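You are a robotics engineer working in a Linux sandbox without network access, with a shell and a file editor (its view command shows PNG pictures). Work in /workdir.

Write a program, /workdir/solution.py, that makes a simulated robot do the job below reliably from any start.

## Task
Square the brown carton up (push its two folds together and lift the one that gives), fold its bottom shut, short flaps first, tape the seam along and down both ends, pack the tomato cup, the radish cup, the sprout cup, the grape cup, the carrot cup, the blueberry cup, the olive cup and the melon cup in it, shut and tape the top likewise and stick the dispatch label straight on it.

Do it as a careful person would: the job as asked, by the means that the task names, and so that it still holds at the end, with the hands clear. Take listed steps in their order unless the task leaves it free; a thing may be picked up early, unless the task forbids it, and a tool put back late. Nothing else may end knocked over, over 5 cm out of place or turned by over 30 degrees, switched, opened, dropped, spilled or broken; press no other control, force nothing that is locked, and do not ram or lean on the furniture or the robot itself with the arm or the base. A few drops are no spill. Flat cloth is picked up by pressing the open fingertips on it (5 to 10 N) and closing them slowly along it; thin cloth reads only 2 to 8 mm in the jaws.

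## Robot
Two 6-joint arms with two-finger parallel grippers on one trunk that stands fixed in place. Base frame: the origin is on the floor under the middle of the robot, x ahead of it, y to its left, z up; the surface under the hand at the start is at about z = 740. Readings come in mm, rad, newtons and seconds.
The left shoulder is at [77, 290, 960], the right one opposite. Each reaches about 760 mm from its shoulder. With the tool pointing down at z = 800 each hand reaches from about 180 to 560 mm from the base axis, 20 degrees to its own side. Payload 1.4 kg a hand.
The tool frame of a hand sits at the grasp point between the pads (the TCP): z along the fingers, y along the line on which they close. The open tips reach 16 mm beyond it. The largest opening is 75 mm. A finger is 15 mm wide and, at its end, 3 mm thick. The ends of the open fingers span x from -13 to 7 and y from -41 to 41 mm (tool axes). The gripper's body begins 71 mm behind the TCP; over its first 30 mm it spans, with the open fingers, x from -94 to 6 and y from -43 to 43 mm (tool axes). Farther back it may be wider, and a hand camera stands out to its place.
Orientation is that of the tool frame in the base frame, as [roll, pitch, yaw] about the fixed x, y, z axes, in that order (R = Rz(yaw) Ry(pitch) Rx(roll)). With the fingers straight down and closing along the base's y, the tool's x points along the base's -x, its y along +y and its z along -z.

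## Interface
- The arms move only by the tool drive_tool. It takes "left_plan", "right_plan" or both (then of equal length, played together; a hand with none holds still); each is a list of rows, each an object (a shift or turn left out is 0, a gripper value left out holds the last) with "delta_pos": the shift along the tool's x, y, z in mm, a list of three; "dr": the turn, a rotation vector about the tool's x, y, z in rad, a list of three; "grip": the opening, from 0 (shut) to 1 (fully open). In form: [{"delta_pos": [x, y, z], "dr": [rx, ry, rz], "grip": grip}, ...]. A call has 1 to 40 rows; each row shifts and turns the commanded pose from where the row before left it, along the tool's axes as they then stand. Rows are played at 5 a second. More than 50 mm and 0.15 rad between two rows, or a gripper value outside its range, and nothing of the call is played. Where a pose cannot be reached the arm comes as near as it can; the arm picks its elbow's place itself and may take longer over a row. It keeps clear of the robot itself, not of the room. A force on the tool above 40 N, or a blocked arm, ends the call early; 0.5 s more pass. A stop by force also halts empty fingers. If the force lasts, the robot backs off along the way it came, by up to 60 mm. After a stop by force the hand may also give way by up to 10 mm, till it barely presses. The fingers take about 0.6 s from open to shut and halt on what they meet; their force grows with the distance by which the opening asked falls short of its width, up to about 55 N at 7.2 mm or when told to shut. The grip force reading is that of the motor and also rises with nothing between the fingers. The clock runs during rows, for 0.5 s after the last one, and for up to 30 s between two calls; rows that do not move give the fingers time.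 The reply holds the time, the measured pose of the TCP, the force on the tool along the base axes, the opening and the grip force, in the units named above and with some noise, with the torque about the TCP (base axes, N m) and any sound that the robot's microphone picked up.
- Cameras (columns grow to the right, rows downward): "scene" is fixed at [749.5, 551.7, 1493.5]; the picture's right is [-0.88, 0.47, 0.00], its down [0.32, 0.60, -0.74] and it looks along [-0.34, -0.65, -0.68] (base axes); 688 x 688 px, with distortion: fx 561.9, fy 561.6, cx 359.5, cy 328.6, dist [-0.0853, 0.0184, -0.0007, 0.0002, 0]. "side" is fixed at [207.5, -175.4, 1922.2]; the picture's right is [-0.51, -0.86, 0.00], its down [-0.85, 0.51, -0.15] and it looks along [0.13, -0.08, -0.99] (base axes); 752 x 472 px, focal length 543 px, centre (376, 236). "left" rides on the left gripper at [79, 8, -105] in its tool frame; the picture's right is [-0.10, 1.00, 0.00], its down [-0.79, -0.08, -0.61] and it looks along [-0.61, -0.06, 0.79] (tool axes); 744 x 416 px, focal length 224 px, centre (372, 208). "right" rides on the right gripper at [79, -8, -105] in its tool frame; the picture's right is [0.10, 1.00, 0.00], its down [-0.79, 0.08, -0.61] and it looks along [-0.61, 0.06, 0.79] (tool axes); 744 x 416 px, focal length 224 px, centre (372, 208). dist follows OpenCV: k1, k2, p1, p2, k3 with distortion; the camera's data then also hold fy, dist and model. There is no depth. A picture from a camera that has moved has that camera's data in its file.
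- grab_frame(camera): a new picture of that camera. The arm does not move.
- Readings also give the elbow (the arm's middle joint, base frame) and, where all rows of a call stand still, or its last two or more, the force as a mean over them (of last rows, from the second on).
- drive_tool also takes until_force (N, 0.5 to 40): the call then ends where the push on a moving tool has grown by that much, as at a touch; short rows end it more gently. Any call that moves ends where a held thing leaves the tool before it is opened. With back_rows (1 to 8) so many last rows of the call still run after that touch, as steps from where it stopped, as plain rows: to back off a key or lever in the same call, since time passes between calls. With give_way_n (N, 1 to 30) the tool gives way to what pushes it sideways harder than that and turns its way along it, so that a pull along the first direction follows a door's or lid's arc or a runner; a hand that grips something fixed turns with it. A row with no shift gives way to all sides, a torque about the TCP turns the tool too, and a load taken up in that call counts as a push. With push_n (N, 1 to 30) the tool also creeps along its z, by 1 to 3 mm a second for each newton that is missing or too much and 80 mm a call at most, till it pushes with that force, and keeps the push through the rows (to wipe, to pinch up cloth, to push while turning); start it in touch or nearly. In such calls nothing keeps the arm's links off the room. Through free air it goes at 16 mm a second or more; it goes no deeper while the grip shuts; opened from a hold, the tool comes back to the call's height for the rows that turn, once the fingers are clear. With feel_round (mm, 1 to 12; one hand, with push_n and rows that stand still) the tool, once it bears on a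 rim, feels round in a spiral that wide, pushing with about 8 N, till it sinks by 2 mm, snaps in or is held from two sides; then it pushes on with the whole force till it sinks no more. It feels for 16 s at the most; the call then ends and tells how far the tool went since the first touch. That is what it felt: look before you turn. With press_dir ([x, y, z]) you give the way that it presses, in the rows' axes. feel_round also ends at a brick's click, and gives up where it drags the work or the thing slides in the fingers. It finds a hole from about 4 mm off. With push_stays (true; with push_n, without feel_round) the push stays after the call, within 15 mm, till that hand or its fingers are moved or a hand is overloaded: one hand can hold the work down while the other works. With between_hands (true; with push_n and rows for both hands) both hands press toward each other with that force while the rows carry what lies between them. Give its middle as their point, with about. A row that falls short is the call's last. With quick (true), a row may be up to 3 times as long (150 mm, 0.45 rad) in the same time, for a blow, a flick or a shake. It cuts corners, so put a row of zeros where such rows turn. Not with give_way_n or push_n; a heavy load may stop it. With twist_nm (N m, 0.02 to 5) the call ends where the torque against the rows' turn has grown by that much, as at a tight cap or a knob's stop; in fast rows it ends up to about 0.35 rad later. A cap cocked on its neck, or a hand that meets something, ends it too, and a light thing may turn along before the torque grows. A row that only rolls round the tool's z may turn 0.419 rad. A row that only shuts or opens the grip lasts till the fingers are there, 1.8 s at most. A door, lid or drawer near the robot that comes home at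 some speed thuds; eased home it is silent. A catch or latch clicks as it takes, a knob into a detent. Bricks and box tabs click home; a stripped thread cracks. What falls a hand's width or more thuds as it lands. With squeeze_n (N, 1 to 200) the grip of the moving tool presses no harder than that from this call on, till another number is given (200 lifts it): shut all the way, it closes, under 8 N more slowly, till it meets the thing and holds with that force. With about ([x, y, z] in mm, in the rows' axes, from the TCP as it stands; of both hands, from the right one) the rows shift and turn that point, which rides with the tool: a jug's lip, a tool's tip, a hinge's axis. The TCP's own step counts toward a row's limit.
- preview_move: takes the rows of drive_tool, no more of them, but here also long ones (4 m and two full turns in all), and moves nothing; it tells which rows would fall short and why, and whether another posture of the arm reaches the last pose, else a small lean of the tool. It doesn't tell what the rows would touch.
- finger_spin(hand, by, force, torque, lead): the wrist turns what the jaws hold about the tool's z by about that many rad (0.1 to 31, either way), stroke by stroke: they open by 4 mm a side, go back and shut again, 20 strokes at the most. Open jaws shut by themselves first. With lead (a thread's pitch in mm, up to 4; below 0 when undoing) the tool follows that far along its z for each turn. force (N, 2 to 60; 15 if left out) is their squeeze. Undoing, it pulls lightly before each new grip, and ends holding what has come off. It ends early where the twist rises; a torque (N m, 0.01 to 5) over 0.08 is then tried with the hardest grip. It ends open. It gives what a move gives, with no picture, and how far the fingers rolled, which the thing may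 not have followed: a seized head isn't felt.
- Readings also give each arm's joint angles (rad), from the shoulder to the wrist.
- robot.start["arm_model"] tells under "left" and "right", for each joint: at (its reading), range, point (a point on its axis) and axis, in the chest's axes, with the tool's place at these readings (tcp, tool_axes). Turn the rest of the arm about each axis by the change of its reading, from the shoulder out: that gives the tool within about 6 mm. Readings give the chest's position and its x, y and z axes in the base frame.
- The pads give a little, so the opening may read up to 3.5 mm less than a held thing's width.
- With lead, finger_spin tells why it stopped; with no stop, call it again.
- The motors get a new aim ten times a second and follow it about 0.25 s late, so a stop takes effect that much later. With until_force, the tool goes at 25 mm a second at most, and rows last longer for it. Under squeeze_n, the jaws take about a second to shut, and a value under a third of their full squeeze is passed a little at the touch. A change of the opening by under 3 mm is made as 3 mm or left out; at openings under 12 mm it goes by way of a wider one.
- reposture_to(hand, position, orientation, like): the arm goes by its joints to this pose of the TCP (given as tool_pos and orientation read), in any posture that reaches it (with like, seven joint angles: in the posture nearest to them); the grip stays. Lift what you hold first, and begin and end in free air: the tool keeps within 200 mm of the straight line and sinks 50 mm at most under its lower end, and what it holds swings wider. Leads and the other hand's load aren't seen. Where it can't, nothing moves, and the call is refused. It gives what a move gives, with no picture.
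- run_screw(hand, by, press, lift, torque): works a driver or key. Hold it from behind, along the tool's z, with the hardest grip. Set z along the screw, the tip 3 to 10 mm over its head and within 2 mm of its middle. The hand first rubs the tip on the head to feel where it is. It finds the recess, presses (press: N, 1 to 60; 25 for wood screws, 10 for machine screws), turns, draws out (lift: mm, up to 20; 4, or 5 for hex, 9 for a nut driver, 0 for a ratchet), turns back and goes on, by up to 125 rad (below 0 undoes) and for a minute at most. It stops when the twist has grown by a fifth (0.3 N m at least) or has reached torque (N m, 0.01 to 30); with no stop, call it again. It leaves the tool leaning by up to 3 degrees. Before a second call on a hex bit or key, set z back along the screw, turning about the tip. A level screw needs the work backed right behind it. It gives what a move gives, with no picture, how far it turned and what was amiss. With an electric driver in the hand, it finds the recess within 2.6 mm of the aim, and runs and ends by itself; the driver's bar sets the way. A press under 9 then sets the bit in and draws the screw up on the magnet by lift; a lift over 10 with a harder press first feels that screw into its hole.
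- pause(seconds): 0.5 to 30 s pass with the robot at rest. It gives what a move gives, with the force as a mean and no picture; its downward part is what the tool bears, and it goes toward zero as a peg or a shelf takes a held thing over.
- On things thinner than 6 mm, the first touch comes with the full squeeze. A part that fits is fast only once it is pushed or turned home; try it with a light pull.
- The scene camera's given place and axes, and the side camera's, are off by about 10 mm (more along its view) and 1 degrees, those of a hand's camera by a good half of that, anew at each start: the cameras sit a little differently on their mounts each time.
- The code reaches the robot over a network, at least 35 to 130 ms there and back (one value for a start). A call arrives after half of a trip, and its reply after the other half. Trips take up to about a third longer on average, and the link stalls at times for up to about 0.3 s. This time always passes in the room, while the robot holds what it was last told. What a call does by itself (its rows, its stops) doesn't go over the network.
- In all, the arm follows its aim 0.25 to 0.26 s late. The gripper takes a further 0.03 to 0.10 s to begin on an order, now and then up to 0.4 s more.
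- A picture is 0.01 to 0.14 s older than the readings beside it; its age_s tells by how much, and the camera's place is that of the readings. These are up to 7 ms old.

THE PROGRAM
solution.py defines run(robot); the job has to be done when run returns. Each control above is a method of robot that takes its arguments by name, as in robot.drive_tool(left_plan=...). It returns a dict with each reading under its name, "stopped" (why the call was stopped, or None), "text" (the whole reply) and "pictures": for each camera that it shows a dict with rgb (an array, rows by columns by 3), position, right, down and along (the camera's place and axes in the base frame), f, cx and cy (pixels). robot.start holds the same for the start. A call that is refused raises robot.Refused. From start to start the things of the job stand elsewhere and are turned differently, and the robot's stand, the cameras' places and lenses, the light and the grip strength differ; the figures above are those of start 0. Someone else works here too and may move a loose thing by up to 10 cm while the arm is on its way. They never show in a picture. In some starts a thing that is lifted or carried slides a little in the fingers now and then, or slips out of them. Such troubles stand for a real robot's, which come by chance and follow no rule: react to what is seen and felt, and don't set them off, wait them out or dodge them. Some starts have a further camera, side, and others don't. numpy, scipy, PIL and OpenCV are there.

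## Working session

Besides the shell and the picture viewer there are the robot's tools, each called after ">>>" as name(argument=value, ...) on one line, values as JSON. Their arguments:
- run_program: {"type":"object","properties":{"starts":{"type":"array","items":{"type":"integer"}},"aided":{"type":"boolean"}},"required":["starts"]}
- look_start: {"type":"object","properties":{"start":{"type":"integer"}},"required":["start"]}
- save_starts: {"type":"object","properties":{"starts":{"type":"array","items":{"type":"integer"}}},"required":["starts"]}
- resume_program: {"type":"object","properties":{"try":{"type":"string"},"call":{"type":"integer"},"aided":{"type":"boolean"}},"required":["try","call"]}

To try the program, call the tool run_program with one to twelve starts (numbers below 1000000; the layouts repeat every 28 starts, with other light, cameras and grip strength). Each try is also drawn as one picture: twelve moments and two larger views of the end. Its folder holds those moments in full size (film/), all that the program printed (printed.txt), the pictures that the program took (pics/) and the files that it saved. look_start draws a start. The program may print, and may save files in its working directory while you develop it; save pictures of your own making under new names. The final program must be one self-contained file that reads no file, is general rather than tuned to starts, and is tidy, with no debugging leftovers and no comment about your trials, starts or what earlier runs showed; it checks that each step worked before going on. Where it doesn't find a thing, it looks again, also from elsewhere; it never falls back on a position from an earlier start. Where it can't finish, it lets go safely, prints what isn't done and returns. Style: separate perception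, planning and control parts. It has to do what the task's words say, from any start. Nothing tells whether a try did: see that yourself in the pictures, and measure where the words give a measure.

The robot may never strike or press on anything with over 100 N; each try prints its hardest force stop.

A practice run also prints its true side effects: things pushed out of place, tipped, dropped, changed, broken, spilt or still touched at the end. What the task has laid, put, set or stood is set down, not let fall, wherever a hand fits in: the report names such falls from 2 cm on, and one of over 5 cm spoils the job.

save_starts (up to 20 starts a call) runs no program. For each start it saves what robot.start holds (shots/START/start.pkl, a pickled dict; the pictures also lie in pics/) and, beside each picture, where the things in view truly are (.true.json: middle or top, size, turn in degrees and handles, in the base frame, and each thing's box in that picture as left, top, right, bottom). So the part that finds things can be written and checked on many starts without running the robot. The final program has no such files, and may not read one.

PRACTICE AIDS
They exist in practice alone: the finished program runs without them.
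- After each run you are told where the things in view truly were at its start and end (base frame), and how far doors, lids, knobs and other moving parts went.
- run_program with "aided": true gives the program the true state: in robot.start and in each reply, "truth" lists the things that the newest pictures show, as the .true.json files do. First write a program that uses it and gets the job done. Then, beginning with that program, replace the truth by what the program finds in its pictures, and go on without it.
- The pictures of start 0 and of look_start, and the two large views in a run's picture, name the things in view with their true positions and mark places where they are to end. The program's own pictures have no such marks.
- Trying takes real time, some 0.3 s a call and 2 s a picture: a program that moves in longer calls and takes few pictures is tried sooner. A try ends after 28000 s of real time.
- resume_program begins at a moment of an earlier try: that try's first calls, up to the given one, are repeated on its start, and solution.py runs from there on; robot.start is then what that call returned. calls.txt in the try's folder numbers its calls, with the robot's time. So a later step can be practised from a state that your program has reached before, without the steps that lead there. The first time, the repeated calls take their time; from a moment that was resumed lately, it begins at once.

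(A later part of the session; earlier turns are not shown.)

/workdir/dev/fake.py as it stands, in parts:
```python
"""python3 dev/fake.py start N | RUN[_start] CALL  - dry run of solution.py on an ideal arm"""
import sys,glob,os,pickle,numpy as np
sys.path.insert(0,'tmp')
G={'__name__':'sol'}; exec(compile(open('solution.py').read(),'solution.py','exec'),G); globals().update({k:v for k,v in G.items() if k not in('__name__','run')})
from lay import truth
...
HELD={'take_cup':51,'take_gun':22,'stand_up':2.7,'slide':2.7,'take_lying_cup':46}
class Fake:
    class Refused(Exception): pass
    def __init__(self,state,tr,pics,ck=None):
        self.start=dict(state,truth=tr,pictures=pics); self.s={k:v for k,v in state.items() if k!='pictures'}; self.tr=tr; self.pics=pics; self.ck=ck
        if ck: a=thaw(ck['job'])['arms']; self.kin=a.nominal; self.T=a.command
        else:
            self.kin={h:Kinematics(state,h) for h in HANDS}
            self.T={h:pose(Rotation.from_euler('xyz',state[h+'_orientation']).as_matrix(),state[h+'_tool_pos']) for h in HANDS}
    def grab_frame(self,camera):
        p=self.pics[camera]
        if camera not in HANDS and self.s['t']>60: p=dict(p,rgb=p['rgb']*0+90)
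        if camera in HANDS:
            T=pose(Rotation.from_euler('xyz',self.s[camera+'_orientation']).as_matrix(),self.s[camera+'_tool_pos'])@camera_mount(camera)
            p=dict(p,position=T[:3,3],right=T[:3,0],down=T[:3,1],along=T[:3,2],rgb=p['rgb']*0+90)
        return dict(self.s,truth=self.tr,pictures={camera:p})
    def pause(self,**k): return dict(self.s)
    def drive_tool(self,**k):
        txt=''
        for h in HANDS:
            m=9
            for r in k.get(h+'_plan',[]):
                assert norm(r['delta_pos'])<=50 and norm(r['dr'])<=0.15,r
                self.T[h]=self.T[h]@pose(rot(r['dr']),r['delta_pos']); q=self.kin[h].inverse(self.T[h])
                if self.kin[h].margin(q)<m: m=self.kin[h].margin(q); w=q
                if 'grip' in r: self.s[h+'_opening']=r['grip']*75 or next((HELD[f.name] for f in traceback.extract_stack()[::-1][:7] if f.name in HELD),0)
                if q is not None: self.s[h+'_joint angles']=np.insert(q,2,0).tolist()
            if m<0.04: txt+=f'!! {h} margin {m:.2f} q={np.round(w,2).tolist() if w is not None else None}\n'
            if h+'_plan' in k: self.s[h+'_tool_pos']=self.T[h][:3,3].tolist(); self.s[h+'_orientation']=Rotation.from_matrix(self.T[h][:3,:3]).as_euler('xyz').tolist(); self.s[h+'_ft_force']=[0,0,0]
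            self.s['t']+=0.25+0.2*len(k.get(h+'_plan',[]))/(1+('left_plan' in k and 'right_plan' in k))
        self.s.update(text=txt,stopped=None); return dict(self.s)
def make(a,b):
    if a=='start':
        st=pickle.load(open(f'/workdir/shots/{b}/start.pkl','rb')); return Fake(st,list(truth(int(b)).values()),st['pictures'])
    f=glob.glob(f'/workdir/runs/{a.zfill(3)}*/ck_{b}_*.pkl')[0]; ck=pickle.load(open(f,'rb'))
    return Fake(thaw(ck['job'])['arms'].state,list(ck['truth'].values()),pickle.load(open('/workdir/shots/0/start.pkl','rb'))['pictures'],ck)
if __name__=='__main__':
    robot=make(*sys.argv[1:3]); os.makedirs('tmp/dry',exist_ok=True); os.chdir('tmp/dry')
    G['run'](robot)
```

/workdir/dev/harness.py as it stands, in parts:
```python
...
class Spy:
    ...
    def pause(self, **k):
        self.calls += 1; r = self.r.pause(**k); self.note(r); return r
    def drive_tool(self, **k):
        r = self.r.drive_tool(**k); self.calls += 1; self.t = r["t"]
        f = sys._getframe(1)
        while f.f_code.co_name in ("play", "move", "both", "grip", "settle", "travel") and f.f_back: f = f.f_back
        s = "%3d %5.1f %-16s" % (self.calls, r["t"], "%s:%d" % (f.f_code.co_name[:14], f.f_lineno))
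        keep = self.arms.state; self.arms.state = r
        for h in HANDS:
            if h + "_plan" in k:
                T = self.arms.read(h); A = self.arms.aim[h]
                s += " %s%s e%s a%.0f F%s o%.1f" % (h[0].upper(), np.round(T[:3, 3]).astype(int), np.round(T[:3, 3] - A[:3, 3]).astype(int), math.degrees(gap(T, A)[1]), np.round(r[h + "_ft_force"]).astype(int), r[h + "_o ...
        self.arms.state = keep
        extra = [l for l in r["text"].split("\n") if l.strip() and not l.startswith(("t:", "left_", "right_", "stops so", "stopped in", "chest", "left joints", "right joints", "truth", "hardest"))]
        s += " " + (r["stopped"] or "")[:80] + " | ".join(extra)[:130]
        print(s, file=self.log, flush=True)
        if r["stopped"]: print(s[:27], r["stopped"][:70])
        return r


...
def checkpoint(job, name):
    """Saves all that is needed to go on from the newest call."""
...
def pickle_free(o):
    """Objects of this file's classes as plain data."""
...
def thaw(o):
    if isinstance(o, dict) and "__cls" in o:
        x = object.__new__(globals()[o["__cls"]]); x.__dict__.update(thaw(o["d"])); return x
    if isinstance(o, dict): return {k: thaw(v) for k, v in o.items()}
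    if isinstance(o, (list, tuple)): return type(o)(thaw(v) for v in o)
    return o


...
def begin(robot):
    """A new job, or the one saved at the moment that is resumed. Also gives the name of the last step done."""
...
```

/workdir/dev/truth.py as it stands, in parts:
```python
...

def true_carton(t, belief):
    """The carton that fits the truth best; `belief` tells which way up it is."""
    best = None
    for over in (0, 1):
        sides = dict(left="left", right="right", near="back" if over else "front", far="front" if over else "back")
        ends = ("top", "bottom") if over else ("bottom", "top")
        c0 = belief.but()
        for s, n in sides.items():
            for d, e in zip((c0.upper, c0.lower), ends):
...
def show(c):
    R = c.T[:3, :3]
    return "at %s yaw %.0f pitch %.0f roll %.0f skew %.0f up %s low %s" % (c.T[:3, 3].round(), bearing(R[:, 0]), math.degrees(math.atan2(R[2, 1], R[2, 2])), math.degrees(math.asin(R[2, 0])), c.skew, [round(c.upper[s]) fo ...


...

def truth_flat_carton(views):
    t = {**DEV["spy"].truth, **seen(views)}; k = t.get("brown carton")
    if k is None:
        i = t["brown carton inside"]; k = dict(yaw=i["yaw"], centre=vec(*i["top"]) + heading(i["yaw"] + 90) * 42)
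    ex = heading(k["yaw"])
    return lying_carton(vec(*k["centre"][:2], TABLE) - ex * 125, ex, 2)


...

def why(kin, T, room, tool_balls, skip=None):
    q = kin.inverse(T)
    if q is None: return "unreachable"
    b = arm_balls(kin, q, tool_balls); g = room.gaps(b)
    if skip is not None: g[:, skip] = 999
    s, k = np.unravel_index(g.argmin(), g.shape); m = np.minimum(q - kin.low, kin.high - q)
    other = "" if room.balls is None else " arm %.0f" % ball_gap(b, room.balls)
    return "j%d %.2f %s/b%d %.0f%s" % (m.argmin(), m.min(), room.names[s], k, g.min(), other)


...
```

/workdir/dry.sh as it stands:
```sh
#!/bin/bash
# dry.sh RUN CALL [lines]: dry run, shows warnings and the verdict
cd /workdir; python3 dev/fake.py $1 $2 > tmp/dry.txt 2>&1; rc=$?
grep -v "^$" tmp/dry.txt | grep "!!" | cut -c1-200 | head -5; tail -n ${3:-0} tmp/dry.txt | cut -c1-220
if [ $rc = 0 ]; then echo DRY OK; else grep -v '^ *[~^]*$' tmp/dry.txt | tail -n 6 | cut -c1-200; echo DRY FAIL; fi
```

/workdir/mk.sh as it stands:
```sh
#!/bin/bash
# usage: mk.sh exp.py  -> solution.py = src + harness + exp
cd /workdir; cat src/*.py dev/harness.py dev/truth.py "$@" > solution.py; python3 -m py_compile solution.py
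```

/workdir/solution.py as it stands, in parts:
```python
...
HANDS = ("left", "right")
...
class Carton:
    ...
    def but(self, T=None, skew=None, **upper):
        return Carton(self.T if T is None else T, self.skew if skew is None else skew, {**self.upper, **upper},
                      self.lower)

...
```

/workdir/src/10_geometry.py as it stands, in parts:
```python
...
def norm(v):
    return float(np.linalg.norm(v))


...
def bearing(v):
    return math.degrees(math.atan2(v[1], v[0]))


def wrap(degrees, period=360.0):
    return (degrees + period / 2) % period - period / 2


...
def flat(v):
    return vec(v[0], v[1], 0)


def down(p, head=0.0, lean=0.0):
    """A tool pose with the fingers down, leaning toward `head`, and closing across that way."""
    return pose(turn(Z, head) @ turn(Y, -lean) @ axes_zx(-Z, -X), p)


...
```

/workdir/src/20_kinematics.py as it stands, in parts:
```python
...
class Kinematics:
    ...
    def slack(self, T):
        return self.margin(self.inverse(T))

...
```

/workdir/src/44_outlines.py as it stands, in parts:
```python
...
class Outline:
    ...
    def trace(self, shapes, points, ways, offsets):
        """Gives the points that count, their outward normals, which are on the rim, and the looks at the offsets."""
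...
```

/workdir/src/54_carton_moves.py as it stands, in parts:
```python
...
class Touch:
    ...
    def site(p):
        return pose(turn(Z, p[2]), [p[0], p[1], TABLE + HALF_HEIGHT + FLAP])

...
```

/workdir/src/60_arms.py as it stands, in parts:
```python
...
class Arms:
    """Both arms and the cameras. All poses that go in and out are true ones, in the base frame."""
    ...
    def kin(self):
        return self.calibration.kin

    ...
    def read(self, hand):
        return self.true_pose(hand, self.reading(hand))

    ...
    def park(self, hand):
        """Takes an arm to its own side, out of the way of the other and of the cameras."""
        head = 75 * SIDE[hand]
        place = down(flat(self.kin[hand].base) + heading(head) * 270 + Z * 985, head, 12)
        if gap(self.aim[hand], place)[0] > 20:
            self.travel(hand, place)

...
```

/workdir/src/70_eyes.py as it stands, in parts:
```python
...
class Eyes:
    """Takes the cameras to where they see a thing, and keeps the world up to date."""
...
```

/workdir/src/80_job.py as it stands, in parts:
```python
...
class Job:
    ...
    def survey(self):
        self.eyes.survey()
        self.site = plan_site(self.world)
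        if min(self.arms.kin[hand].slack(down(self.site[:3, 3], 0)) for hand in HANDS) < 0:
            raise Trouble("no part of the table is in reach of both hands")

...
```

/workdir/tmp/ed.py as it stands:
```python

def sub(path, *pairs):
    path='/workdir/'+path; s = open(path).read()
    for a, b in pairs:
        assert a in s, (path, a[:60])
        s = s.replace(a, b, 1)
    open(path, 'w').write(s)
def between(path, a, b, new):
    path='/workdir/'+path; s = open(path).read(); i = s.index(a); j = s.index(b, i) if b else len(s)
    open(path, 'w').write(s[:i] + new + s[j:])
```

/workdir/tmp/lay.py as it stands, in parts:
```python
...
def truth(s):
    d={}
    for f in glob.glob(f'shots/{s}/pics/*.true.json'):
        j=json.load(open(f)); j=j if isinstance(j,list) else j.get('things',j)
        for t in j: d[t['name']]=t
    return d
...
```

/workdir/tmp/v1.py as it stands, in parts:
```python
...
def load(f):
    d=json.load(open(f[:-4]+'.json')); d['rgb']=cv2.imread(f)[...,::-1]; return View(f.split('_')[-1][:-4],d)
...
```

```bash
cd /workdir; cp dev/truth.py dev/truth_old.py; cp dev/harness.py dev/harness_old.py
python3 - <<'E'
exec(open('/workdir/tmp/ed.py').read())
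s=open('dev/truth.py').read()
def part(a,b): return s[s.index(a):s.index(b)]
new='''

# ------------------------------------------------------------- dev: logging against the truth
DEV = {}
def log(*a): print("     ", *a, file=DEV["spy"].log, flush=True)
_look = Arms.look
def look_with_truth(self, camera):
    v = _look(self, camera)
    if v:
        v.truth, v.call = dict(self.robot.fresh), self.robot.calls
        if not self.robot.dry:
            meta = {k: x for k, x in v.__dict__.items() if k != "rgb"}
            with open("looks.pkl", "ab") as f: pickle.dump(pickle_free(dict(view=meta, world=self.world)), f)
    return v
Arms.look = look_with_truth


def seen(views):
    out = {}
    for v in views: out.update(getattr(v, "truth", {}))
    return out


'''+part("def true_carton","def truth_flat_carton")+'''
def watch(name, report):
    f = globals()[name]
    def g(*a, **k):
        r = f(*a, **k); t0 = time.process_time()
        try: log(name, report(r, *a, **k))
        except Exception as e: log(name, "no report", repr(e))
        return r
    globals()[name] = g


def report_carton(r, views, *beliefs):
    s = "%.2f %s" % (r[1], show(r[0])); t = seen(views)
    if "brown carton" in t or "brown carton back wall" in t: s += "\\n            true %s" % show(true_carton(t, r[0]))
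    return s


def report_pose(key, where):
    def report(G, views, *a):
        k = seen(views).get(key)
        return "None" if G is None else "%s %.0f" % (G[:3, 3].round(), bearing(G[:3, 0])) + (" err %s %.1f" % ((G[:3, 3] - where(k)).round(1), wrap(bearing(G[:3, 0]) - k["yaw"])) if k else "")
    return report


def watch_all():
    watch("fit_carton", report_carton); watch("find_gun", report_pose("red tape gun", lambda k: k["handles"][0]))
    watch("find_label", report_pose("dispatch label", lambda k: k["centre"])); watch("find_stuck_label", report_pose("dispatch label", lambda k: k["centre"]))
    watch("tape_cover", lambda r, *a: np.round(r, 2).tolist())
    watch("find_lids", lambda r, v, *a, **k: " ".join("%s%s" % (n[:2], (p - Z * 30 - v.truth[n + " cup"]["centre"])[:2].round().astype(int) if n + " cup" in v.truth else p[:2].round().astype(int)) for n, p in r.items()))


def stub_eyes(w):
    """Perception for dry runs: all is as believed."""
    def survey(self):
        for hand in HANDS: self.arms.park(hand)
        self.world.__dict__.update(thaw(w))
    G = globals()
    G["fit_carton"] = lambda views, *b: (b[0].but(**{s: 90 for s in HANDS if b[0].upper[s] > 81}), 1.0)
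    G["find_gun"] = lambda views, guess: guess; G["find_label"] = lambda views, table, guess: guess
    G["find_stuck_label"] = lambda views, spot: spot; G["tape_cover"] = lambda *a: np.ones(3); G["locate_lid"] = lambda v, n, guess, r: guess
    Eyes.note_cups = lambda self, view, *names: names
    if w: Eyes.survey = survey


def steps(robot, until=None):
    spy, job, last = begin(robot); DEV["spy"] = spy
    stub_eyes(robot.world) if spy.dry else watch_all()
    names = [f.__name__ for _, f in job.steps()]
    for name in names[names.index(last) + 1 if last in names else 0:]:
        log("=====", name)
        try: getattr(job, name)()
        except Trouble as e: print("FAILED in", name, "call", spy.calls, e); log(traceback.format_exc()); DEV["failed"] = True; break
        except Exception: print("FAILED in", name, "call", spy.calls, "".join(traceback.format_exc().splitlines(True)[-7:])); DEV["failed"] = True; break
        checkpoint(job, name)
        if name == until: break
    return spy, job


'''+s[s.index("def why("):s.index("ALL = ")]
open('dev/truth.py','w').write(new)
sub('dev/harness.py',('''    def drive_tool(self, **k):''','''    def reposture_to(self, **k):
        r = self.r.reposture_to(**k); self.calls += 1; self.t = r["t"]; print("%3d %5.1f anchor %s" % (self.calls, self.t, k["hand"]), file=self.log); return r
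    def drive_tool(self, **k):'''),('("play", "move",','("drive", "play", "move",'),('''        if r["stopped"]: print(s[:27], r["stopped"][:70])''','''        if r["stopped"] and "until" not in " ".join(k): print(s[:27], r["stopped"][:60])'''))
sub('dev/fake.py',("    def pause(self,**k): return dict(self.s)","    def pause(self,**k): return dict(self.s)\n    def reposture_to(self,**k): return dict(self.s)"),
("return Fake(st,list(truth(int(b)).values()),st['pictures'])","f=Fake(st,list(truth(int(b)).values()),st['pictures']); f.world=pickle.load(open('/workdir/tmp/worlds.pkl','rb'))[int(b)]; return f"),
("class Fake:\n","class Fake:\n    world=None\n"),
("os.makedirs('tmp/dry',exist_ok=True); os.chdir('tmp/dry')\n    G['run'](robot)","d='tmp/dry/'+sys.argv[2]; os.makedirs(d,exist_ok=True); os.chdir(d)\n    G['run'](robot); print('t=%d'%robot.s['t']); sys.exit(bool(G['DEV'].get('failed')))"))
E
cat > dev/x8.py <<'E'


def run(robot):
    steps(robot)
E
./mk.sh dev/x8.py && time ./dry.sh start 11 3; cat src/74_carton_work.py src/76_taping.py src/78_labelling.py
```

```text
FAILED in survey call 2 no part of the table is in reach of both hands
t=7
FAILED in survey call 2 no part of the table is in reach of both hands
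t=7
DRY FAIL


# ================================================= control: shaping the carton

class Folding:
    """Squares the carton up, turns it, and folds its flaps."""

    def __init__(self, arms, eyes):
        self.arms, self.eyes, self.world = arms, eyes, arms.world

    def squeeze(self, plan, stations, step):
        """Takes both tips through the stations, pushing toward each other."""
        pairs = [[self.arms.kin[hand].loaded(T, plan.along * SIDE[hand] * force, apply(T, TIP)) for hand, T in zip(HANDS, tips)]
                 for *tips, force in stations]
        for pair in pairs:
            self.arms.both([pair], step=step)

    def pop(self, plan):
        arms = self.arms
        for hand, T in zip(HANDS, plan.beside_folds(90)):
            arms.travel(hand, T, grip=0)
        before = self.world.carton
        if self.eyes.fit([*map(arms.look, HANDS), *self.eyes.fixed_views()]) and gap(before.T, self.world.carton.T)[0] > 10:
            raise Trouble("the carton has been moved")
        arms.both([plan.beside_folds(22)])
        for hand, T in zip(HANDS, plan.beside_folds(22)):
            arms.settle(hand, T)
        arms.both([[shifted(arms.aim[hand], -Z * 19) for hand in HANDS]], step=10)
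        self.squeeze(plan, plan.pop(), 5)
        self.squeeze(plan, [plan.rise(*key) for key in ((30, 12), (45, 10), (60, 9), (75, 8), (90, 7), (105, 6))], 12)
        self.squeeze(plan, [plan.rise(skew, 0) for skew in (80, 55, 30)], 14)
        off = shifted(arms.aim["right"], plan.along * 40)
        arms.move("right", off, shifted(off, plan.along * 10 + Z * 50))
        self.world.carton = plan.carton(42, plan.slide)

    def bend_past_square(self, plan):
        """With the left tip as a stop, raises the right wall; then presses the tube over from above."""
        arms, kin, along = self.arms, self.arms.kin["right"], plan.along
        start = self.world.carton.skew

        def lean_on(touch, ahead, downward):
            T, place = touch
            arms.move("right", kin.loaded(T, -along * ahead - Z * downward, place), step=10)

        arms.travel("right", shifted(plan.finger_on_wall(start, 170, 50)[0], along * 40 + Z * 30), grip=FULL_OPENING)
        arms.move("right", plan.finger_on_wall(start, 145, 50)[0], step=15)
        for skew in (55, 70):
            lean_on(plan.finger_on_wall(max(skew, start), 130, 48), 2, 0)
        lean_on(plan.cradle(85), 2, 2)
        lean_on(plan.cradle(97), 2, 10)
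        arms.move("left", plan.tip(-30, 20, 40), plan.tip(-60, 90, 40), plan.tip(-190, 200, 20))
        for skew, force in ((110, 8), (125, 5), (138, 5)):
            lean_on(plan.cradle(skew), 1.5, force)
        arms.pause(8)
        last = plan.cradle(85)[0]
        arms.move("right", *[plan.cradle(skew)[0] for skew in (125, 110, 95)],
                  *[shifted(last, (Z + along) * off) for off in (30, 70)], step=15)
        self.world.carton = plan.carton(86)

    def stand_up(self, goal):
        """Takes the lying carton by its uppermost flap and stands it at the goal."""
        arms, carton = self.arms, self.world.carton
        room = Room(self.world.groups()).without(*carton.groups())
        plans = {hand: plan_stand_up(arms.kin[hand], hand, carton, room, goal) for hand in HANDS}
        hand = min(HANDS, key=lambda hand: plans[hand][0])
        poses = plans[hand][1]
        arms.park(OTHER[hand])
        arms.travel(hand, backed(poses[0], 60), grip=55)
        arms.move(hand, poses[0], step=12)
        arms.grip(hand, 0, 2, squeeze_n=200)
        if not 1.2 < arms.opening(hand) < 6:
            raise Trouble("the carton's flap is not in the fingers")
        arms.load[hand] = FLAP_LOAD
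        arms.move(hand, *poses[1:], step=15, swing=0.08)
        arms.let_go(hand, 50)
        self.world.carton = carton.but(goal).set_down()
        arms.move(hand, backed(poses[-1], 55), step=15)

    def lay_down(self, goal):
        """Takes the standing carton between both hands and lays it on its far wall."""
        arms, carton = self.arms, self.world.carton
        stations = plan_lay_down(arms.kin, carton, Room(self.world.groups()).without(*carton.groups()), goal)
        for hand, touch in zip(HANDS, stations[0]):
            arms.travel(hand, touch.off(30), grip=0)
        arms.both([[touch.off(8) for touch in stations[0]]], step=12)
        pressed = [[touch.pressing(arms.kin[hand], 6) for hand, touch in zip(HANDS, touches)] for touches in stations]
        arms.both(pressed[:1], step=4)
        arms.both(pressed[1:], step=6)
        arms.both([[touch.off(distance) for touch in stations[-1]] for distance in (3, 30)], step=10)
        self.world.carton = carton.but(goal).set_down().turned_over()

    def slide(self, goal):
        """Draws the open carton over the table by its short flaps."""
        arms, carton = self.arms, self.world.carton
        moved = carton.but(goal).set_down()
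        first, last = ([short_flap_grip(c, hand) for hand in HANDS] for c in (carton, moved))
        for hand, T in zip(HANDS, first):
            arms.travel(hand, shifted(T, Z * 65), grip=45)
        arms.both([first], step=15)
        arms.both([first] * 2, grips=dict.fromkeys(HANDS, 0), squeeze_n=200)
        if not all(1.2 < arms.opening(hand) < 6 for hand in HANDS):
            raise Trouble("the carton's flaps are not in the fingers")
        arms.both([last], step=10)
        arms.both([last] * 2, grips=dict.fromkeys(HANDS, 40))
        self.world.carton = moved
        arms.both([[shifted(T, Z * 65) for T in last]])

    def press_through(self, stations, force):
        """Leads both hands through their touches, each pushing as hard as it takes to keep up."""
        arms, forces = self.arms, dict.fromkeys(HANDS, force)
        for k, touches in enumerate(stations):
            for _ in range(4):
                arms.both([[touch.pressing(arms.kin[hand], forces[hand] * (1 if k else 0.5)) for hand, touch in zip(HANDS, touches)]],
                          step=8, swing=0.08, grips={hand: touch.opening for hand, touch in zip(HANDS, touches)})
                lags = [0.0]
                for hand, touch in zip(HANDS, touches if k else []):
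                    point = apply(inv(touch.T), touch.place)
                    lags.append((touch.place - apply(arms.read(hand), point)) @ touch.push)
                    give = (apply(touch.pressing(arms.kin[hand], 1), point) - touch.place) @ touch.push
                    forces[hand] = float(np.clip(forces[hand] + 0.7 * lags[-1] / (give + 0.4), 2, 10))
                if max(lags) < 5:
                    break

    def hook_short_flaps(self, last):
        arms, carton = self.arms, self.world.carton
        for hand in HANDS:
            arms.travel(hand, hook(carton, hand, 0, 30, 70).T, grip=56)
        self.press_through([[hook(carton, hand, angle) for hand in HANDS] for angle in (*range(0, last, 15), last)], 5)

    def crease_short_flaps(self, angle):
        """Bends both short flaps in, and holds them till they have taken the bend."""
        arms, carton, rest = self.arms, self.world.carton, 0.6 * angle
        self.hook_short_flaps(angle)
        arms.pause(12)
        arms.both([[hook(carton, hand, a).T for hand in HANDS] for a in np.linspace(angle, rest, 5)[1:]], step=15)
        arms.both([[shifted(hook(carton, hand, rest).T, Z * up - carton.T[:3, 0] * SIDE[hand] * out) for hand in HANDS]
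                   for up, out in ((30, 10), (90, 70))])
        self.world.carton = carton.but(left=rest, right=rest, skew=90)

    def lock_short_flaps(self):
        """Short flaps that have sprung up would jam the long ones. So the hands hold them down, and bend the far
        flap over them."""
        arms, carton = self.arms, self.world.carton

        def lean_on(short, far, downward, inward, slack=0.0):
            touches = [straddle(carton, hand, short, far, slack) for hand in HANDS]
            aims = [arms.kin[hand].loaded(tip.pressing(arms.kin[hand], downward), edge.push * inward, edge.place)
                    for hand, (tip, edge) in zip(HANDS, touches)]
            arms.both([aims], step=6, swing=0.05, grips=dict.fromkeys(HANDS, touches[0][0].opening))

        bent = float(np.clip(carton.upper["far"], 0, 40))
        start = [straddle(carton, hand, 52, bent, 30)[0].T for hand in HANDS]
        for hand, T in zip(HANDS, start):
            arms.travel(hand, backed(T, 75), grip=FULL_OPENING)
        arms.both([start], step=12)
        for short, force in ((75, 3), (98, 9)):
            lean_on(short, bent, force, 0, 30)
        for far in (2, 10, 18, 26, 34, 42, 48):
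            lean_on(98, max(far, bent), 9, min(3.2, 1 + far / 15))
        self.world.carton = carton.but(left=90, right=90, far=46)

    def crease_far_flap(self):
        """The right hand takes the far flap over from both, and creases it."""
        arms, carton, kin = self.arms, self.world.carton, self.arms.kin["right"]

        def leave(hand, far):
            touch = straddle(carton, hand, 88, far, 14)[0]
            arms.move(hand, touch.T, step=8, grip=touch.opening)
            arms.move(hand, backed(touch.T, 100), step=14)

        leave("right", 46)
        first = far_hook(carton, 46)
        arms.travel("right", shifted(first.T, Z * 45), grip=first.opening)
        arms.move("right", first.off(10), step=12)
        arms.settle("right", first.off(10))
        for angle, force in ((46, 5), (52, 9), (54, 9)):
            arms.move("right", far_hook(carton, angle).pressing(kin, force), step=6)
        leave("left", 46)
        for angle, force in ((60, 9), (75, 9), (88, 10)):
            arms.move("right", far_hook(carton, angle).pressing(kin, force), step=8)
        arms.pause(6)
        arms.move("right", *[far_hook(carton, angle).T for angle in (80, 65, 50)], shifted(far_hook(carton, 50).T, Z * 60), step=12)
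        self.world.carton = carton.but(far=50)

    def hold_long_flaps(self):
        arms, carton = self.arms, self.world.carton
        angle, slope, force = LONG_FLAP_KEYS["far"][-1]
        arms.move("left", shifted(flat_press(carton, "far", angle, slope).pressing(arms.kin["left"], force), -Z * 10), step=5, swing=0.05)
        self.world.carton = carton.but(near=90, far=90)

    def press_long_flap(self, side):
        arms, carton, keys = self.arms, self.world.carton, LONG_FLAP_KEYS[side]
        arms.travel("left", flat_press(carton, side, 0, keys[0][1], 30).T, grip=34)
        for angle, slope, force in keys:
            touch = flat_press(carton, side, angle, slope, 8 if angle < 40 else 0)
            arms.move("left", touch.pressing(arms.kin["left"], force), step=8, swing=0.08)

    def shut_long_flaps(self):
        """Creases the near flap, folds the far one, and stays with the left hand on both."""
        arms, carton = self.arms, self.world.carton
        self.press_long_flap("near")
        arms.pause(6)
        arms.move("left", *[flat_press(carton, "near", *key).T for key in ((78, -4), (60, 0), (50, 3, 15), (50, 3, 70))], step=12)
        self.world.carton = carton.but(near=50)
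        self.press_long_flap("far")
        self.hold_long_flaps()


# ======================================================= control: taping

class Taping:
    """Lays one strip up the right wall, along the seam and down the left wall, while the left hand holds the carton."""

    def __init__(self, arms, eyes):
        self.arms, self.eyes, self.world = arms, eyes, arms.world
        self.grip, self.bias = TAPING_GRIP, np.zeros(3)

    def aim(self, face, s, slope, force=0.0, off=0.0):
        touch = tape_touch(self.world.carton, self.grip, face, s, slope, off)
        return shifted(touch.pressing(self.arms.kin["right"], force), self.bias)

    def miss(self, face, s, slope, force=0.0, off=0.0):
        """What the roller lacks of a station."""
        roller = apply(self.arms.read("right") @ inv(self.grip), ROLLER)
        return tape_touch(self.world.carton, self.grip, face, s, slope, off).place - roller

    def roll(self, *stations, step=5.0):
        """Takes the roller through the stations, and steers it back to the seam."""
        self.arms.move("right", *[self.aim(*station) for station in stations], step=step, swing=0.06)
        across = self.world.carton.T[:3, 1]
        self.bias += across * np.clip(0.6 * self.miss(*stations[-1]) @ across, -6, 6)

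    def start_strip(self):
        self.bias = np.zeros(3)
        depth, slope = (70, 115) if self.world.carton.T[2, 3] > TABLE + 100 else (65, 107)
        self.arms.travel("right", self.aim("right", depth - 8, slope, 0, 30), pace=0.6)
        self.roll(("right", depth, slope, 0, 12), ("right", depth, slope, 0, 4), step=8)
        self.roll(("right", depth, slope, 6), step=8)
        self.roll(("right", 35, 111, 6))
        self.roll(("right", 3, 115, 6))
        self.roll(("right", -2, 115), step=6)
        self.roll(("right edge", 30, 115, 0, 6), ("top", 135, 115, 0, 8))
        self.roll(("top", 115, 115, 0, 6), ("top", 115, 115, 1))
        self.roll(("top", 113, 115, 8))
        self.roll(("top", 90, 105, 8))
        self.roll(("top", 60, 85, 9))

    def run_along(self):
        arms = self.arms
        lifted = shifted(arms.read("left"), Z * 15)
        arms.move("left", lifted, shifted(lifted, Z * 35 - self.world.carton.T[:3, 0] * 150), step=12)
        arms.travel("left", down(vec(300, 520, 1000), 30), grip=0)
        for station in ((0, 65), (-50, 50), (-90, 35), (-115, 25)):
            self.roll(("top", *station, 9), step=6)

    def brace(self):
        arms, kin = self.arms, self.arms.kin["right"]
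        poses = [arms.read("right")] + [self.aim("left", *key) for key in ((0, 25), (68, 25), (68, 45), (68, 62))]
        others = np.vstack([arm_balls(kin, kin.inverse(T), arms.tool_balls("right")) for T in poses])
        T, value = plan_brace(arms.kin["left"], self.world.carton, Room(self.world.groups()), others)
        arms.travel("left", shifted(T, Z * 25), grip=0)
        arms.move("left", T, arms.kin["left"].loaded(T, -Z * 25, apply(T, TIP)), step=6)

    def end_strip(self):
        self.roll(("top", -118, 25, 9), step=6)
        self.roll(("top", -122, 25, 0, 2), step=6)
        self.roll(("left edge", 45, 25, 0, 5), ("left", 5, 25, 0, 5))
        self.roll(("left", 10, 25, 1), ("left", 10, 25, 6))
        self.roll(("left", 40, 25, 6))
        self.roll(("left", 68, 25, 6))

    def cut(self):
        """Swings the gun off the wall till the tape parts."""
        arms = self.arms
        self.roll(("left", 68, 28, 0, 10), step=8)
        arms.move("left", shifted(arms.read("left"), Z * 25), step=8)
        arms.travel("left", down(vec(300, 520, 1000), 30))
        for off, s, slope in ((50, 66, 55), (85, 64, 75), (110, 62, 86), (135, 55, 95)):
            self.roll(("left", s, slope, 0, off), step=12)
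            if "snap" in arms.heard:
                break

    def lay_strip(self):
        self.start_strip()
        self.run_along()
        self.brace()
        self.end_strip()
        self.cut()


# ====================================================== control: labelling

class Labelling:
    """Peels the label off its feeder, lays it on the carton and rubs it down."""

    def __init__(self, arms, eyes):
        self.arms, self.eyes, self.world = arms, eyes, arms.world

    def take(self, L, slant, pitch):
        arms, grip = self.arms, label_grip(L, slant, pitch, 3.5)
        ready = shifted(grip, -L[:3, 1] * 35)
        arms.travel("right", ready, grip=34)
        arms.settle("right", ready)
        arms.move("right", shifted(arms.aim["right"], L[:3, 1] * 35), step=10)
        arms.grip("right", 0, 3, squeeze_n=200)
        arms.move("right", *[label_grip(L, slant, pitch, angle) for angle in (10, 20, 30, 40)],
                  shifted(label_grip(L, slant, pitch, 40), Z * 55), step=6)

    def lay(self, spot, slant, pitch):
        """The free end touches first. The left hand holds it down while the right one lets go."""
        arms, kin = self.arms, self.arms.kin["left"]
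        above, low = label_grip(spot, slant, pitch, pitch + 13), label_grip(spot, slant, pitch, 5)
        arms.load["right"] = Load("label", 0, np.array([[-5, -10, 65, 42.0]]))
        arms.travel("right", shifted(above, Z * 50), pace=0.7)
        arms.load["right"] = NO_LOAD
        arms.move("right", shifted(above, Z * 8), step=8)
        arms.settle("right", shifted(above, Z * 8), vec(-5, 0, 8))
        bias = arms.aim["right"][:3, 3] - shifted(above, Z * 8)[:3, 3]
        arms.move("right", *[shifted(label_grip(spot, slant, pitch, angle), 0.5 * bias) for angle in np.linspace(pitch + 13, 5, 6)], step=5)
        first = wiping(spot, 0, 35)
        arms.travel("left", first.off(40), grip=first.opening)
        arms.move("left", first.T, *[wiping(spot, 0, y).pressing(kin, 6) for y in (35, 48, 0)], step=8)
        arms.move("right", shifted(low, Z * 4), grip=9)
        arms.move("right", *[shifted(low, Z * up - spot[:3, 1] * back) for back, up in ((12, 4), (35, 9), (40, 45))], step=6)

    def rub_down(self, spot):
        arms, kin = self.arms, self.arms.kin["left"]
        strokes = [(x, y * way) for x, way in zip((0, 14, 27, -14, -27), itertools.cycle((1, -1))) for y in (48, -48)]
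        arms.move("left", *[wiping(spot, x, y).pressing(kin, 7) for x, y in [(0, -48)] + strokes], step=12)
        arms.move("left", wiping(spot, *strokes[-1]).off(60))
real	0m0.946s
user	0m0.781s
sys	0m0.167s
```

```bash
cd /workdir; grep -n -A22 "^def plan_site" src/54*.py; grep -n -A14 "def slack\|def margin" src/20*.py; grep -n -A8 "^def down" src/10*.py; sed -n '/^def work_space/,$p' src/54*.py
```

```text
191:def plan_site(world):
192-    """Where the carton stands to be folded and taped: on the table, as near as may be to where the arms work best."""
193-    def site(p):
194-        return pose(turn(Z, p[2]), [p[0], p[1], TABLE + HALF_HEIGHT + FLAP])
195-
196-    def cost(p):
197-        feet = apply(site(p), [[x * HALF_LENGTH, y * HALF_WIDTH, 0] for x in (-1, 1) for y in (-1, 1)])
198-        return norm((p - best) * [1, 0.6, 3]) + 10 * max(0, world.overhang(feet) + 15)
199-
200-    best = vec(400, -80, -90)
201-    own = vec(*world.carton.T[:2, 3], bearing(world.carton.T[:3, 0]))
202-    return site(minimise(cost, [best, own], (25, 25, 6), rounds=30)[0])
203-
204-
205-def work_space(carton, site):
206-    """The shapes that the carton passes through from lying flat to being packed, and balls for the hands that open it."""
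207-    plan = Squaring(carton, site)
208-    tubes = [plan.carton(skew, plan.slide) for skew in (30, 90, 150)]
209-    tips = [plan.beside_folds(3), plan.rise(60, 9), plan.rise(105, 6), (plan.tip(plan.slide - 30, 20, 40), plan.beside_folds(3)[1])]
210-    shapes = [box(site @ pose(None, [-20, 15, 0]), [HALF_LENGTH + 65, HALF_WIDTH + 85, 150]),
211-              box(shifted(plan.beside_folds(3)[1], Z * 15), [60, 22, 10])]
212-    return shapes + [shape for tube in (carton, *tubes) for shape in tube.shapes()], \
213-        np.vstack([placed(T, hand_balls(hand, 0)) for pair in tips for hand, T in zip(HANDS, pair)])
106:    def margin(self, q):
107-        """How far (rad) the posture is from its nearest joint limit; below 0 beyond one."""
108-        if q is None:
109-            return -9.0
110-        return float(min((q - self.low).min(), (self.high - q).min()))
111-
112:    def slack(self, T):
113-        return self.margin(self.inverse(T))
114-
115-    def jacobian(self, q, point):
116-        """Rows: the motion (mm) of a point of the hand and its turn, for a turn of each joint."""
117-        J = np.zeros((6, 6))
118-        for k, T in enumerate(self.chain(q)):
119-            axis = T[:3, :3] @ self.axes[k]
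120-            J[:3, k], J[3:, k] = cross(axis, point - apply(T, self.points[k])), axis
121-        return J
122-
123-    def torques(self, q, force, point):
124-        """The joint torques (N m) that make a force (N) at a point of the hand."""
125-        return self.jacobian(q, point)[:3].T @ np.asarray(force, float) / 1000
126-
128:def down(p, head=0.0, lean=0.0):
129-    """A tool pose with the fingers down, leaning toward `head`, and closing across that way."""
130-    return pose(turn(Z, head) @ turn(Y, -lean) @ axes_zx(-Z, -X), p)
131-
132-
133-def attitude(head, pitch, roll):
134-    """Tool axes: the fingers point toward `head` and `pitch` degrees down; with no roll they close level."""
135-    return turn(Z, head) @ turn(Y, pitch - 90) @ axes_zx(-Z, -X) @ turn(Z, roll)
136-
def work_space(carton, site):
    """The shapes that the carton passes through from lying flat to being packed, and balls for the hands that open it."""
    plan = Squaring(carton, site)
    tubes = [plan.carton(skew, plan.slide) for skew in (30, 90, 150)]
    tips = [plan.beside_folds(3), plan.rise(60, 9), plan.rise(105, 6), (plan.tip(plan.slide - 30, 20, 40), plan.beside_folds(3)[1])]
    shapes = [box(site @ pose(None, [-20, 15, 0]), [HALF_LENGTH + 65, HALF_WIDTH + 85, 150]),
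              box(shifted(plan.beside_folds(3)[1], Z * 15), [60, 22, 10])]
    return shapes + [shape for tube in (carton, *tubes) for shape in tube.shapes()], \
        np.vstack([placed(T, hand_balls(hand, 0)) for pair in tips for hand, T in zip(HANDS, pair)])
```

```bash
cd /workdir; python3 - <<'E'
exec(open('/workdir/tmp/ed.py').read())
sub('src/80_job.py',("min(self.arms.kin[hand].slack(down(self.site[:3, 3], 0)) for hand in HANDS) < 0","max(norm(flat(self.site[:3, 3] - self.arms.kin[hand].base)) for hand in HANDS) > 580"))
E
./mk.sh dev/x8.py && time ./dry.sh start 11 3
cat > dryall.sh <<'E'
#!/bin/bash
# dryall.sh layouts...: dry runs, two at a time
cd /workdir; export OMP_NUM_THREADS=1 OPENBLAS_NUM_THREADS=1
printf '%s\n' "$@" | xargs -P2 -I{} sh -c 'python3 dev/fake.py start {} > tmp/dry_{}.txt 2>&1'
for n in "$@"; do echo "$n: $(grep -c '!!' tmp/dry/$n/trace.txt) $(grep -o 'Trouble: .*' tmp/dry_$n.txt | sort | uniq -c | tr '\n' ';' | cut -c1-200) $(grep -o 'FAILED.*' tmp/dry_$n.txt | cut -c1-120) $(tail -1 tmp/dry_$n.txt | grep -o 't=.*\|^[A-Za-z]*Error.*')"; done
E
chmod +x dryall.sh
```

```text
[survey 2] [ready_gun 25] [square_up 104] [stand_up 118] [seal_bottom 231] [turn_over 258] [pack 491] [seal_top 646] [label 671] [gun_back 690] t=1134
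DRY OK
real	0m46.841s
user	0m46.116s
sys	0m0.279s
```

```bash
cd /workdir; sed -i "s/exec(compile(open('solution.py').read(),'solution.py','exec'),G)/SOL=os.environ.get('SOL','solution.py'); exec(compile(open(SOL).read(),os.path.abspath(SOL),'exec'),G)/" dev/fake.py
sed -i 's#^cd /workdir; export#cd /workdir; cp solution.py tmp/sol_all.py; export SOL=tmp/sol_all.py#' dryall.sh; cat dryall.sh | head -3; (./dryall.sh $(seq 0 27) > tmp/dryall.txt 2>&1 &) ; sleep 1
```

```text
#!/bin/bash
# dryall.sh layouts...: dry runs, two at a time
cd /workdir; cp solution.py tmp/sol_all.py; export SOL=tmp/sol_all.py OMP_NUM_THREADS=1 OPENBLAS_NUM_THREADS=1
```

>>> run_program(starts=[0], aided=true)

```text
start 0: the program ran to its end; ended at 352 s after 187 calls; force stops 0; side effects: none; picture: runs/096_start0/film.png
truly, at the start (base frame, mm): brown carton middle [383.0, -72.0, 742.0], turned -83.0 degrees; tomato cup middle [296.0, 189.0, 770.0], turned -66.0 degrees; brown carton inside top [341.0, -78.0, 828.0], turned -83.0 degrees; radish cup middle [264.0, -635.0, 770.0], turned -117.0 degrees; sprout cup middle [413.0, 146.0, 770.0], turned 91.0 degrees; grape cup middle [600.0, 62.0, 770.0], turned -28.0 degrees; carrot cup middle [525.0, 180.0, 770.0], turned 127.0 degrees; blueberry cup middle [469.0, 275.0, 770.0], turned 0.0 degrees; olive cup middle [655.0, 269.0, 770.0], turned -64.0 degrees; melon cup middle [579.0, -77.0, 770.0], turned 51.0 degrees; dispatch label middle [388.0, -591.0, 815.0], turned -86.0 degrees; brown carton back bottom flap middle [314.0, -252.0, 752.0], turned to 0.0 degrees (shut 90.0, open 0.0); brown carton back wall middle [405.0, -241.0, 752.0], turned to 178.0 degrees (shut 90.0, open 0.0); brown carton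 front bottom flap middle [292.0, -84.0, 742.0], turned to 0.0 degrees (shut 90.0, open 0.0); brown carton back top flap middle [495.0, -229.0, 752.0], turned to 0.0 degrees (shut 90.0, open 0.0); brown carton left bottom flap middle [291.0, -44.0, 749.0], turned to 0.0 degrees (shut 90.0, open 0.0)
truly, at the end (base frame, mm): brown carton middle [366.0, 157.0, 742.0], turned -86.0 degrees; tomato cup middle [283.0, 298.0, 770.0], turned -59.0 degrees; brown carton inside top [324.0, 154.0, 828.0], turned -86.0 degrees; radish cup middle [264.0, -635.0, 770.0], turned -117.0 degrees; sprout cup middle [370.0, 306.0, 770.0], turned 103.0 degrees; grape cup middle [622.0, 175.0, 770.0], turned -18.0 degrees; carrot cup middle [525.0, 180.0, 770.0], turned 127.0 degrees; blueberry cup middle [467.0, 312.0, 770.0], turned -5.0 degrees; olive cup middle [655.0, 269.0, 770.0], turned -64.0 degrees; melon cup middle [721.0, 179.0, 770.0], turned 66.0 degrees; dispatch label middle [388.0, -591.0, 815.0], turned -86.0 degrees; brown carton left bottom flap middle [275.0, 198.0, 780.0], turned to -0.0 degrees (shut 90.0, open 0.0); brown carton back bottom flap middle [287.0, -5.0, 814.0], turned to 0.0 degrees (shut 90.0, open 0.0); brown carton left wall middle [362.0, 205.0, 780.0], turned to 23.6 degrees (shut 90.0, open 0.0); brown carton front bottom flap middle [274.0, 150.0, 742.0], turned to 0.2 degrees (shut 90.0, open 0.0); brown carton back wall middle [378.0, 2.0, 814.0], turned to 156.4 degrees (shut 90.0, open 0.0)
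truly, parts that move: brown carton back bottom flap turns from 90 (shut) to 0 (open) degrees: 0 at the start, 0 to 0 on the way, 0 at the end; brown carton back wall turns from 90 (shut) to 0 (open) degrees: 178 at the start, 122 to 178 on the way, 156.4 at the end; brown carton front bottom flap turns from 90 (shut) to 0 (open) degrees: 0 at the start, 0 to 0.3 on the way, 0.2 at the end; brown carton back top flap turns from 90 (shut) to 0 (open) degrees: 0 at the start, -0.2 to 0 on the way, -0.2 at the end; brown carton left bottom flap turns from 90 (shut) to 0 (open) degrees: 0 at the start, 0 to 0 on the way, -0 at the end; brown carton left wall turns from 90 (shut) to 0 (open) degrees: 2 at the start, 2 to 118.3 on the way, 23.6 at the end; brown carton left top flap turns from 90 (shut) to 0 (open) degrees: 0 at the start, 0 to 4.2 on the way, 0.2 at the end; brown carton front top flap turns from 90 (shut) to 0 (open) degrees: 0 at the start, 0 to 0.2 on the way, 0.1 at the end
[survey 58] [ready_gun 82] FAILED in square_up call 187 the carton is not as it should be
```

```bash
cd /workdir; R=runs/096_start0; grep -v "^ *find_lids\| look \|travel\|hand_view\|park" $R/trace.txt | sed -n '/===== ready_gun/,$p' | cut -c1-190 | grep -v "take_cup\|leave_cup\|shift_cup" | tail -75
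```

```text
      find_gun [ 220. -548.  769.] 33 err [1.9 4.8 0. ] 0.3
      ===== square_up
 97 206.2 let_go:1891      L[616 176 793] e[-2  0  1] a0 F[-2  0  1] o53.3 
 98 207.4 let_go:1892      L[618 176 794] e[-1 -1  1] a0 F[-6  1  1] o74.9 
110 223.2 let_go:1891      L[369 251 797] e[0 0 1] a0 F[2 0 3] o53.0 
111 224.4 let_go:1892      L[368 251 797] e[-1  0  1] a0 F[ 0 -1  1] o74.9 
125 246.2 let_go:1891      L[715 178 793] e[-2  0  0] a0 F[-4  1  2] o53.3 
126 248.2 let_go:1892      L[716 179 793] e[-1  1  0] a0 F[-1  0 -1] o74.9 
      fit_carton 0.99 at [ 394. -155.  748.] yaw -83 pitch 90 roll 0 skew 2 up [0, 1, 1, 0] low [0, 0, 0, 0]
            true at [ 394. -157.  747.] yaw -83 pitch 90 roll -0 skew 2 up [0, 0, 0, 0] low [0, 0, 0, 0]
134 259.6 pop:2289         L[361  67 847] e[-3  0  1] a0 F[-4  4  0] o48.0 
135 265.4 pop:2289         R[ 418 -379  848] e[-1  1  2] a1 F[-6  0  0] o0.0 
      fit_carton 0.98 at [ 395. -155.  746.] yaw -83 pitch 90 roll 0 skew 1 up [0, 1, 1, -1] low [0, 0, 0, 0]
            true at [ 394. -157.  747.] yaw -83 pitch 90 roll 0 skew 2 up [0, 0, 1, -1] low [0, 0, 0, 0]
140 267.2 pop:2293         L[361  68 779] e[-2  0  1] a0 F[-1  0  2] o0.0 R[ 420 -379  781] e[0 1 3] a1 F[-4  2  3] o0.0 
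141 267.9 pop:2295         L[362  68 778] e[-3  1  1] a0 F[-4  2  1] o0.0 
142 268.7 pop:2295         R[ 419 -379  779] e[-1  1  3] a1 F[-3  1  0] o0.0 
143 269.6 pop:2296         L[362  67 759] e[-3  0  1] a0 F[-4  1  3] o0.0 R[ 420 -379  760] e[0 1 3] a1 F[-3  1  2] o0.0 
144 271.4 squeeze:2284     L[366  54 759] e[-7 13 -4] a4 F[4 3 0] o0.0 R[ 416 -365  761] e[  4 -12   0] a3 F[ 4 -6  2] o0.0 
145 273.9 squeeze:2284     L[364  51 760] e[-24  52 -16] a14 F[-10  20   1] o0.0 R[ 417 -360  765] e[ 16 -44 -10] a12 F[  5 -16  -2] o0.0 
146 276.7 squeeze:2284     L[365  48 761] e[-37  91 -39] a25 F[ 3 25 -1] o0.0 R[ 415 -355  771] e[ 28 -75 -24] a23 F[  1 -27   0] o0.0 
147 278.7 squeeze:2284     L[367  46 761] e[-35  89 -39] a25 F[-5 28 -1] o0.0 R[ 412 -354  802] e[ 24 -74 -23] a22 F[  6 -26   3] o0.0 
148 280.4 squeeze:2284     L[367  52 759] e[-16  39 -12] a11 F[-5 13  0] o0.0 R[ 409 -344  842] e[  6 -33  -9] a10 F[ 0 -9  3] o0.0 
149 281.8 squeeze:2284     L[366  55 759] e[-14  35 -11] a10 F[5 6 1] o0.0 R[ 408 -319  871] e[  6 -36  -5] a10 F[  5 -15  10] o0.0 
150 283.1 squeeze:2284     L[364  58 764] e[-12  31 -15] a9 F[ 6  6 -5] o0.0 R[ 404 -288  898] e[  4 -30  -1] a9 F[  2 -12  13] o0.0 
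151 284.3 squeeze:2284     L[364  59 761] e[-10  29 -17] a9 F[ 3  7 -3] o0.0 R[ 397 -232  921] e[-1 -6  7] a1 F[ 4 -6 16] o0.0 
152 285.5 squeeze:2284     L[368  44 769] e[-4  8 -6] a3 F[ 3  1 -2] o0.0 R[ 390 -191  923] e[-5  1  4] a2 F[ 1 -2  4] o0.0 
153 286.8 squeeze:2284     L[368  46 770] e[-2  5 -3] a2 F[-1  2  2] o0.0 R[ 388 -159  914] e[-4 -5  2] a1 F[-6 -4  1] o0.0 
154 288.8 squeeze:2284     L[364  51 765] e[-1 -1  1] a1 F[-5  2  2] o0.0 R[ 396 -230  924] e[-6 12 15] a5 F[ 2 -1 10] o0.0 
155 290.4 squeeze:2284     L[364  51 765] e[-1 -1  1] a1 F[ 0  1 -1] o0.0 R[ 399 -289  909] e[-10  14  26] a7 F[  3 -10  29] o0.0 
156 291.9 squeeze:2284     L[362  53 764] e[-3  1  0] a1 F[0 1 1] o0.0 R[ 415 -348  836] e[ 0 -1  2] a0 F[-6  2  0] o0.0 
157 293.5 pop:2301         R[ 422 -396  883] e[ 1  1 -1] a1 F[ 6 -3 -1] o0.0 
      fit_carton 0.93 at [ 391. -145.  784.] yaw -82 pitch 90 roll 0 skew 28 up [1, 2, 1, 1] low [0, 0, 0, 0]
            true at [ 390. -147.  783.] yaw -82 pitch 90 roll -0 skew 28 up [1, 0, 1, 0] low [0, 0, 0, 0]
164 304.0 bend_past_squa:2313 R[ 413 -372  887] e[-1 -1  1] a1 F[-4  5  0] o74.9 
165 305.5 bend_past_squa:2314 R[ 406 -311  844] e[ 1 -2  0] a0 F[ 2 -4 -2] o74.9 
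166 307.7 lean_on:2311     R[ 396 -253  886] e[ 0 -2  0] a0 F[ 4 -3 -1] o74.9 
167 309.1 lean_on:2311     R[ 392 -223  901] e[ 1 -2 -1] a0 F[ 3 -2 -1] o74.9 
168 310.4 lean_on:2311     R[ 386 -187  894] e[ 1 -1  0] a0 F[ 4 -3  0] o74.9 
169 311.6 lean_on:2311     R[ 375 -165  887] e[ 1 -1  0] a0 F[ 5 -1 -2] o74.9 
170 317.1 bend_past_squa:2319 L[333 247 954] e[-2  0 -2] a0 F[ 1  0 -3] o0.0 
171 318.5 lean_on:2311     R[ 370 -133  884] e[-1 -2  0] a0 F[-1 -1 -2] o74.9 
172 319.8 lean_on:2311     R[370 -96 873] e[ 1 -2  1] a0 F[-3 -2  0] o74.9 
173 321.2 lean_on:2311     R[365 -66 854] e[0 1 2] a1 F[-3 -5  1] o74.9 
175 333.9 bend_past_squa:2324 R[ 398 -258  964] e[ 0 -1  0] a0 F[-5  3 -2] o74.9 
      fit_carton 0.26 at [385. -42. 829.] yaw -84 pitch 90 roll 0 skew 87 up [-1, 1, 2, 0] low [0, 0, 0, 0]
            true at [372.  79. 778.] yaw -86 pitch 90 roll -0 skew 24 up [0, 0, 0, 0] low [0, 0, 0, 0]
      fit_carton 0.42 at [380.   5. 820.] yaw -85 pitch 90 roll 0 skew 63 up [-3, 0, 2, 2] low [0, 0, 0, 0]
            true at [372.  79. 778.] yaw -86 pitch 90 roll -0 skew 24 up [0, 0, 0, 0] low [0, 0, 0, 0]
      fit_carton 0.25 at [ 394. -123.  747.] yaw -85 pitch 90 roll 0 skew 2 up [1, 0, 1, 0] low [0, 0, 0, 0]
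            true at [372.  79. 778.] yaw -86 pitch 90 roll -0 skew 24 up [0, 0, 0, 0] low [0, 0, 0, 0]
      fit_carton 0.40 at [378.   5. 820.] yaw -86 pitch 90 roll 0 skew 64 up [-2, 0, 5, 2] low [0, 0, 0, 0]
            true at [372.  79. 778.] yaw -86 pitch 90 roll -0 skew 24 up [0, 0, 0, 0] low [0, 0, 0, 0]
      Traceback (most recent call last):
  File "solution.py", line 3017, in steps
    try: getattr(job, name)()
         ~~~~~~~~~~~~~~~~~~^^
  File "solution.py", line 2681, in square_up
    self.insist(lambda: self.folding.bend_past_square(Squaring(world.carton, self.site)), lambda: skew() > 78,
    ~~~~~~~~~~~^^^^^^^^^^^^^^^^^^^^^^^^^^^^^^^^^^^^^^^^^^^^^^^^^^^^^^^^^^^^^^^^^^^^^^^^^^^^^^^^^^^^^^^^^^^^^^^
                "the carton does not stay square")
                ^^^^^^^^^^^^^^^^^^^^^^^^^^^^^^^^^^
  File "solution.py", line 2638, in insist
    if done():
       ~~~~^^
  File "solution.py", line 2681, in <lambda>
    self.insist(lambda: self.folding.bend_past_square(Squaring(world.carton, self.site)), lambda: skew() > 78,
                                                                                                  ~~~~^^
  File "solution.py", line 2674, in skew
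    return eyes.carton(*HANDS, or_else=[plan.carton(other) for other in (2, 45, 88)]).skew
           ~~~~~~~~~~~^^^^^^^^^^^^^^^^^^^^^^^^^^^^^^^^^^^^^^^^^^^^^^^^^^^^^^^^^^^^^^^
  File "solution.py", line 2074, in carton
    raise Trouble("the carton is not as it should be")
<run_path>.Trouble: the carton is not as it should be
```

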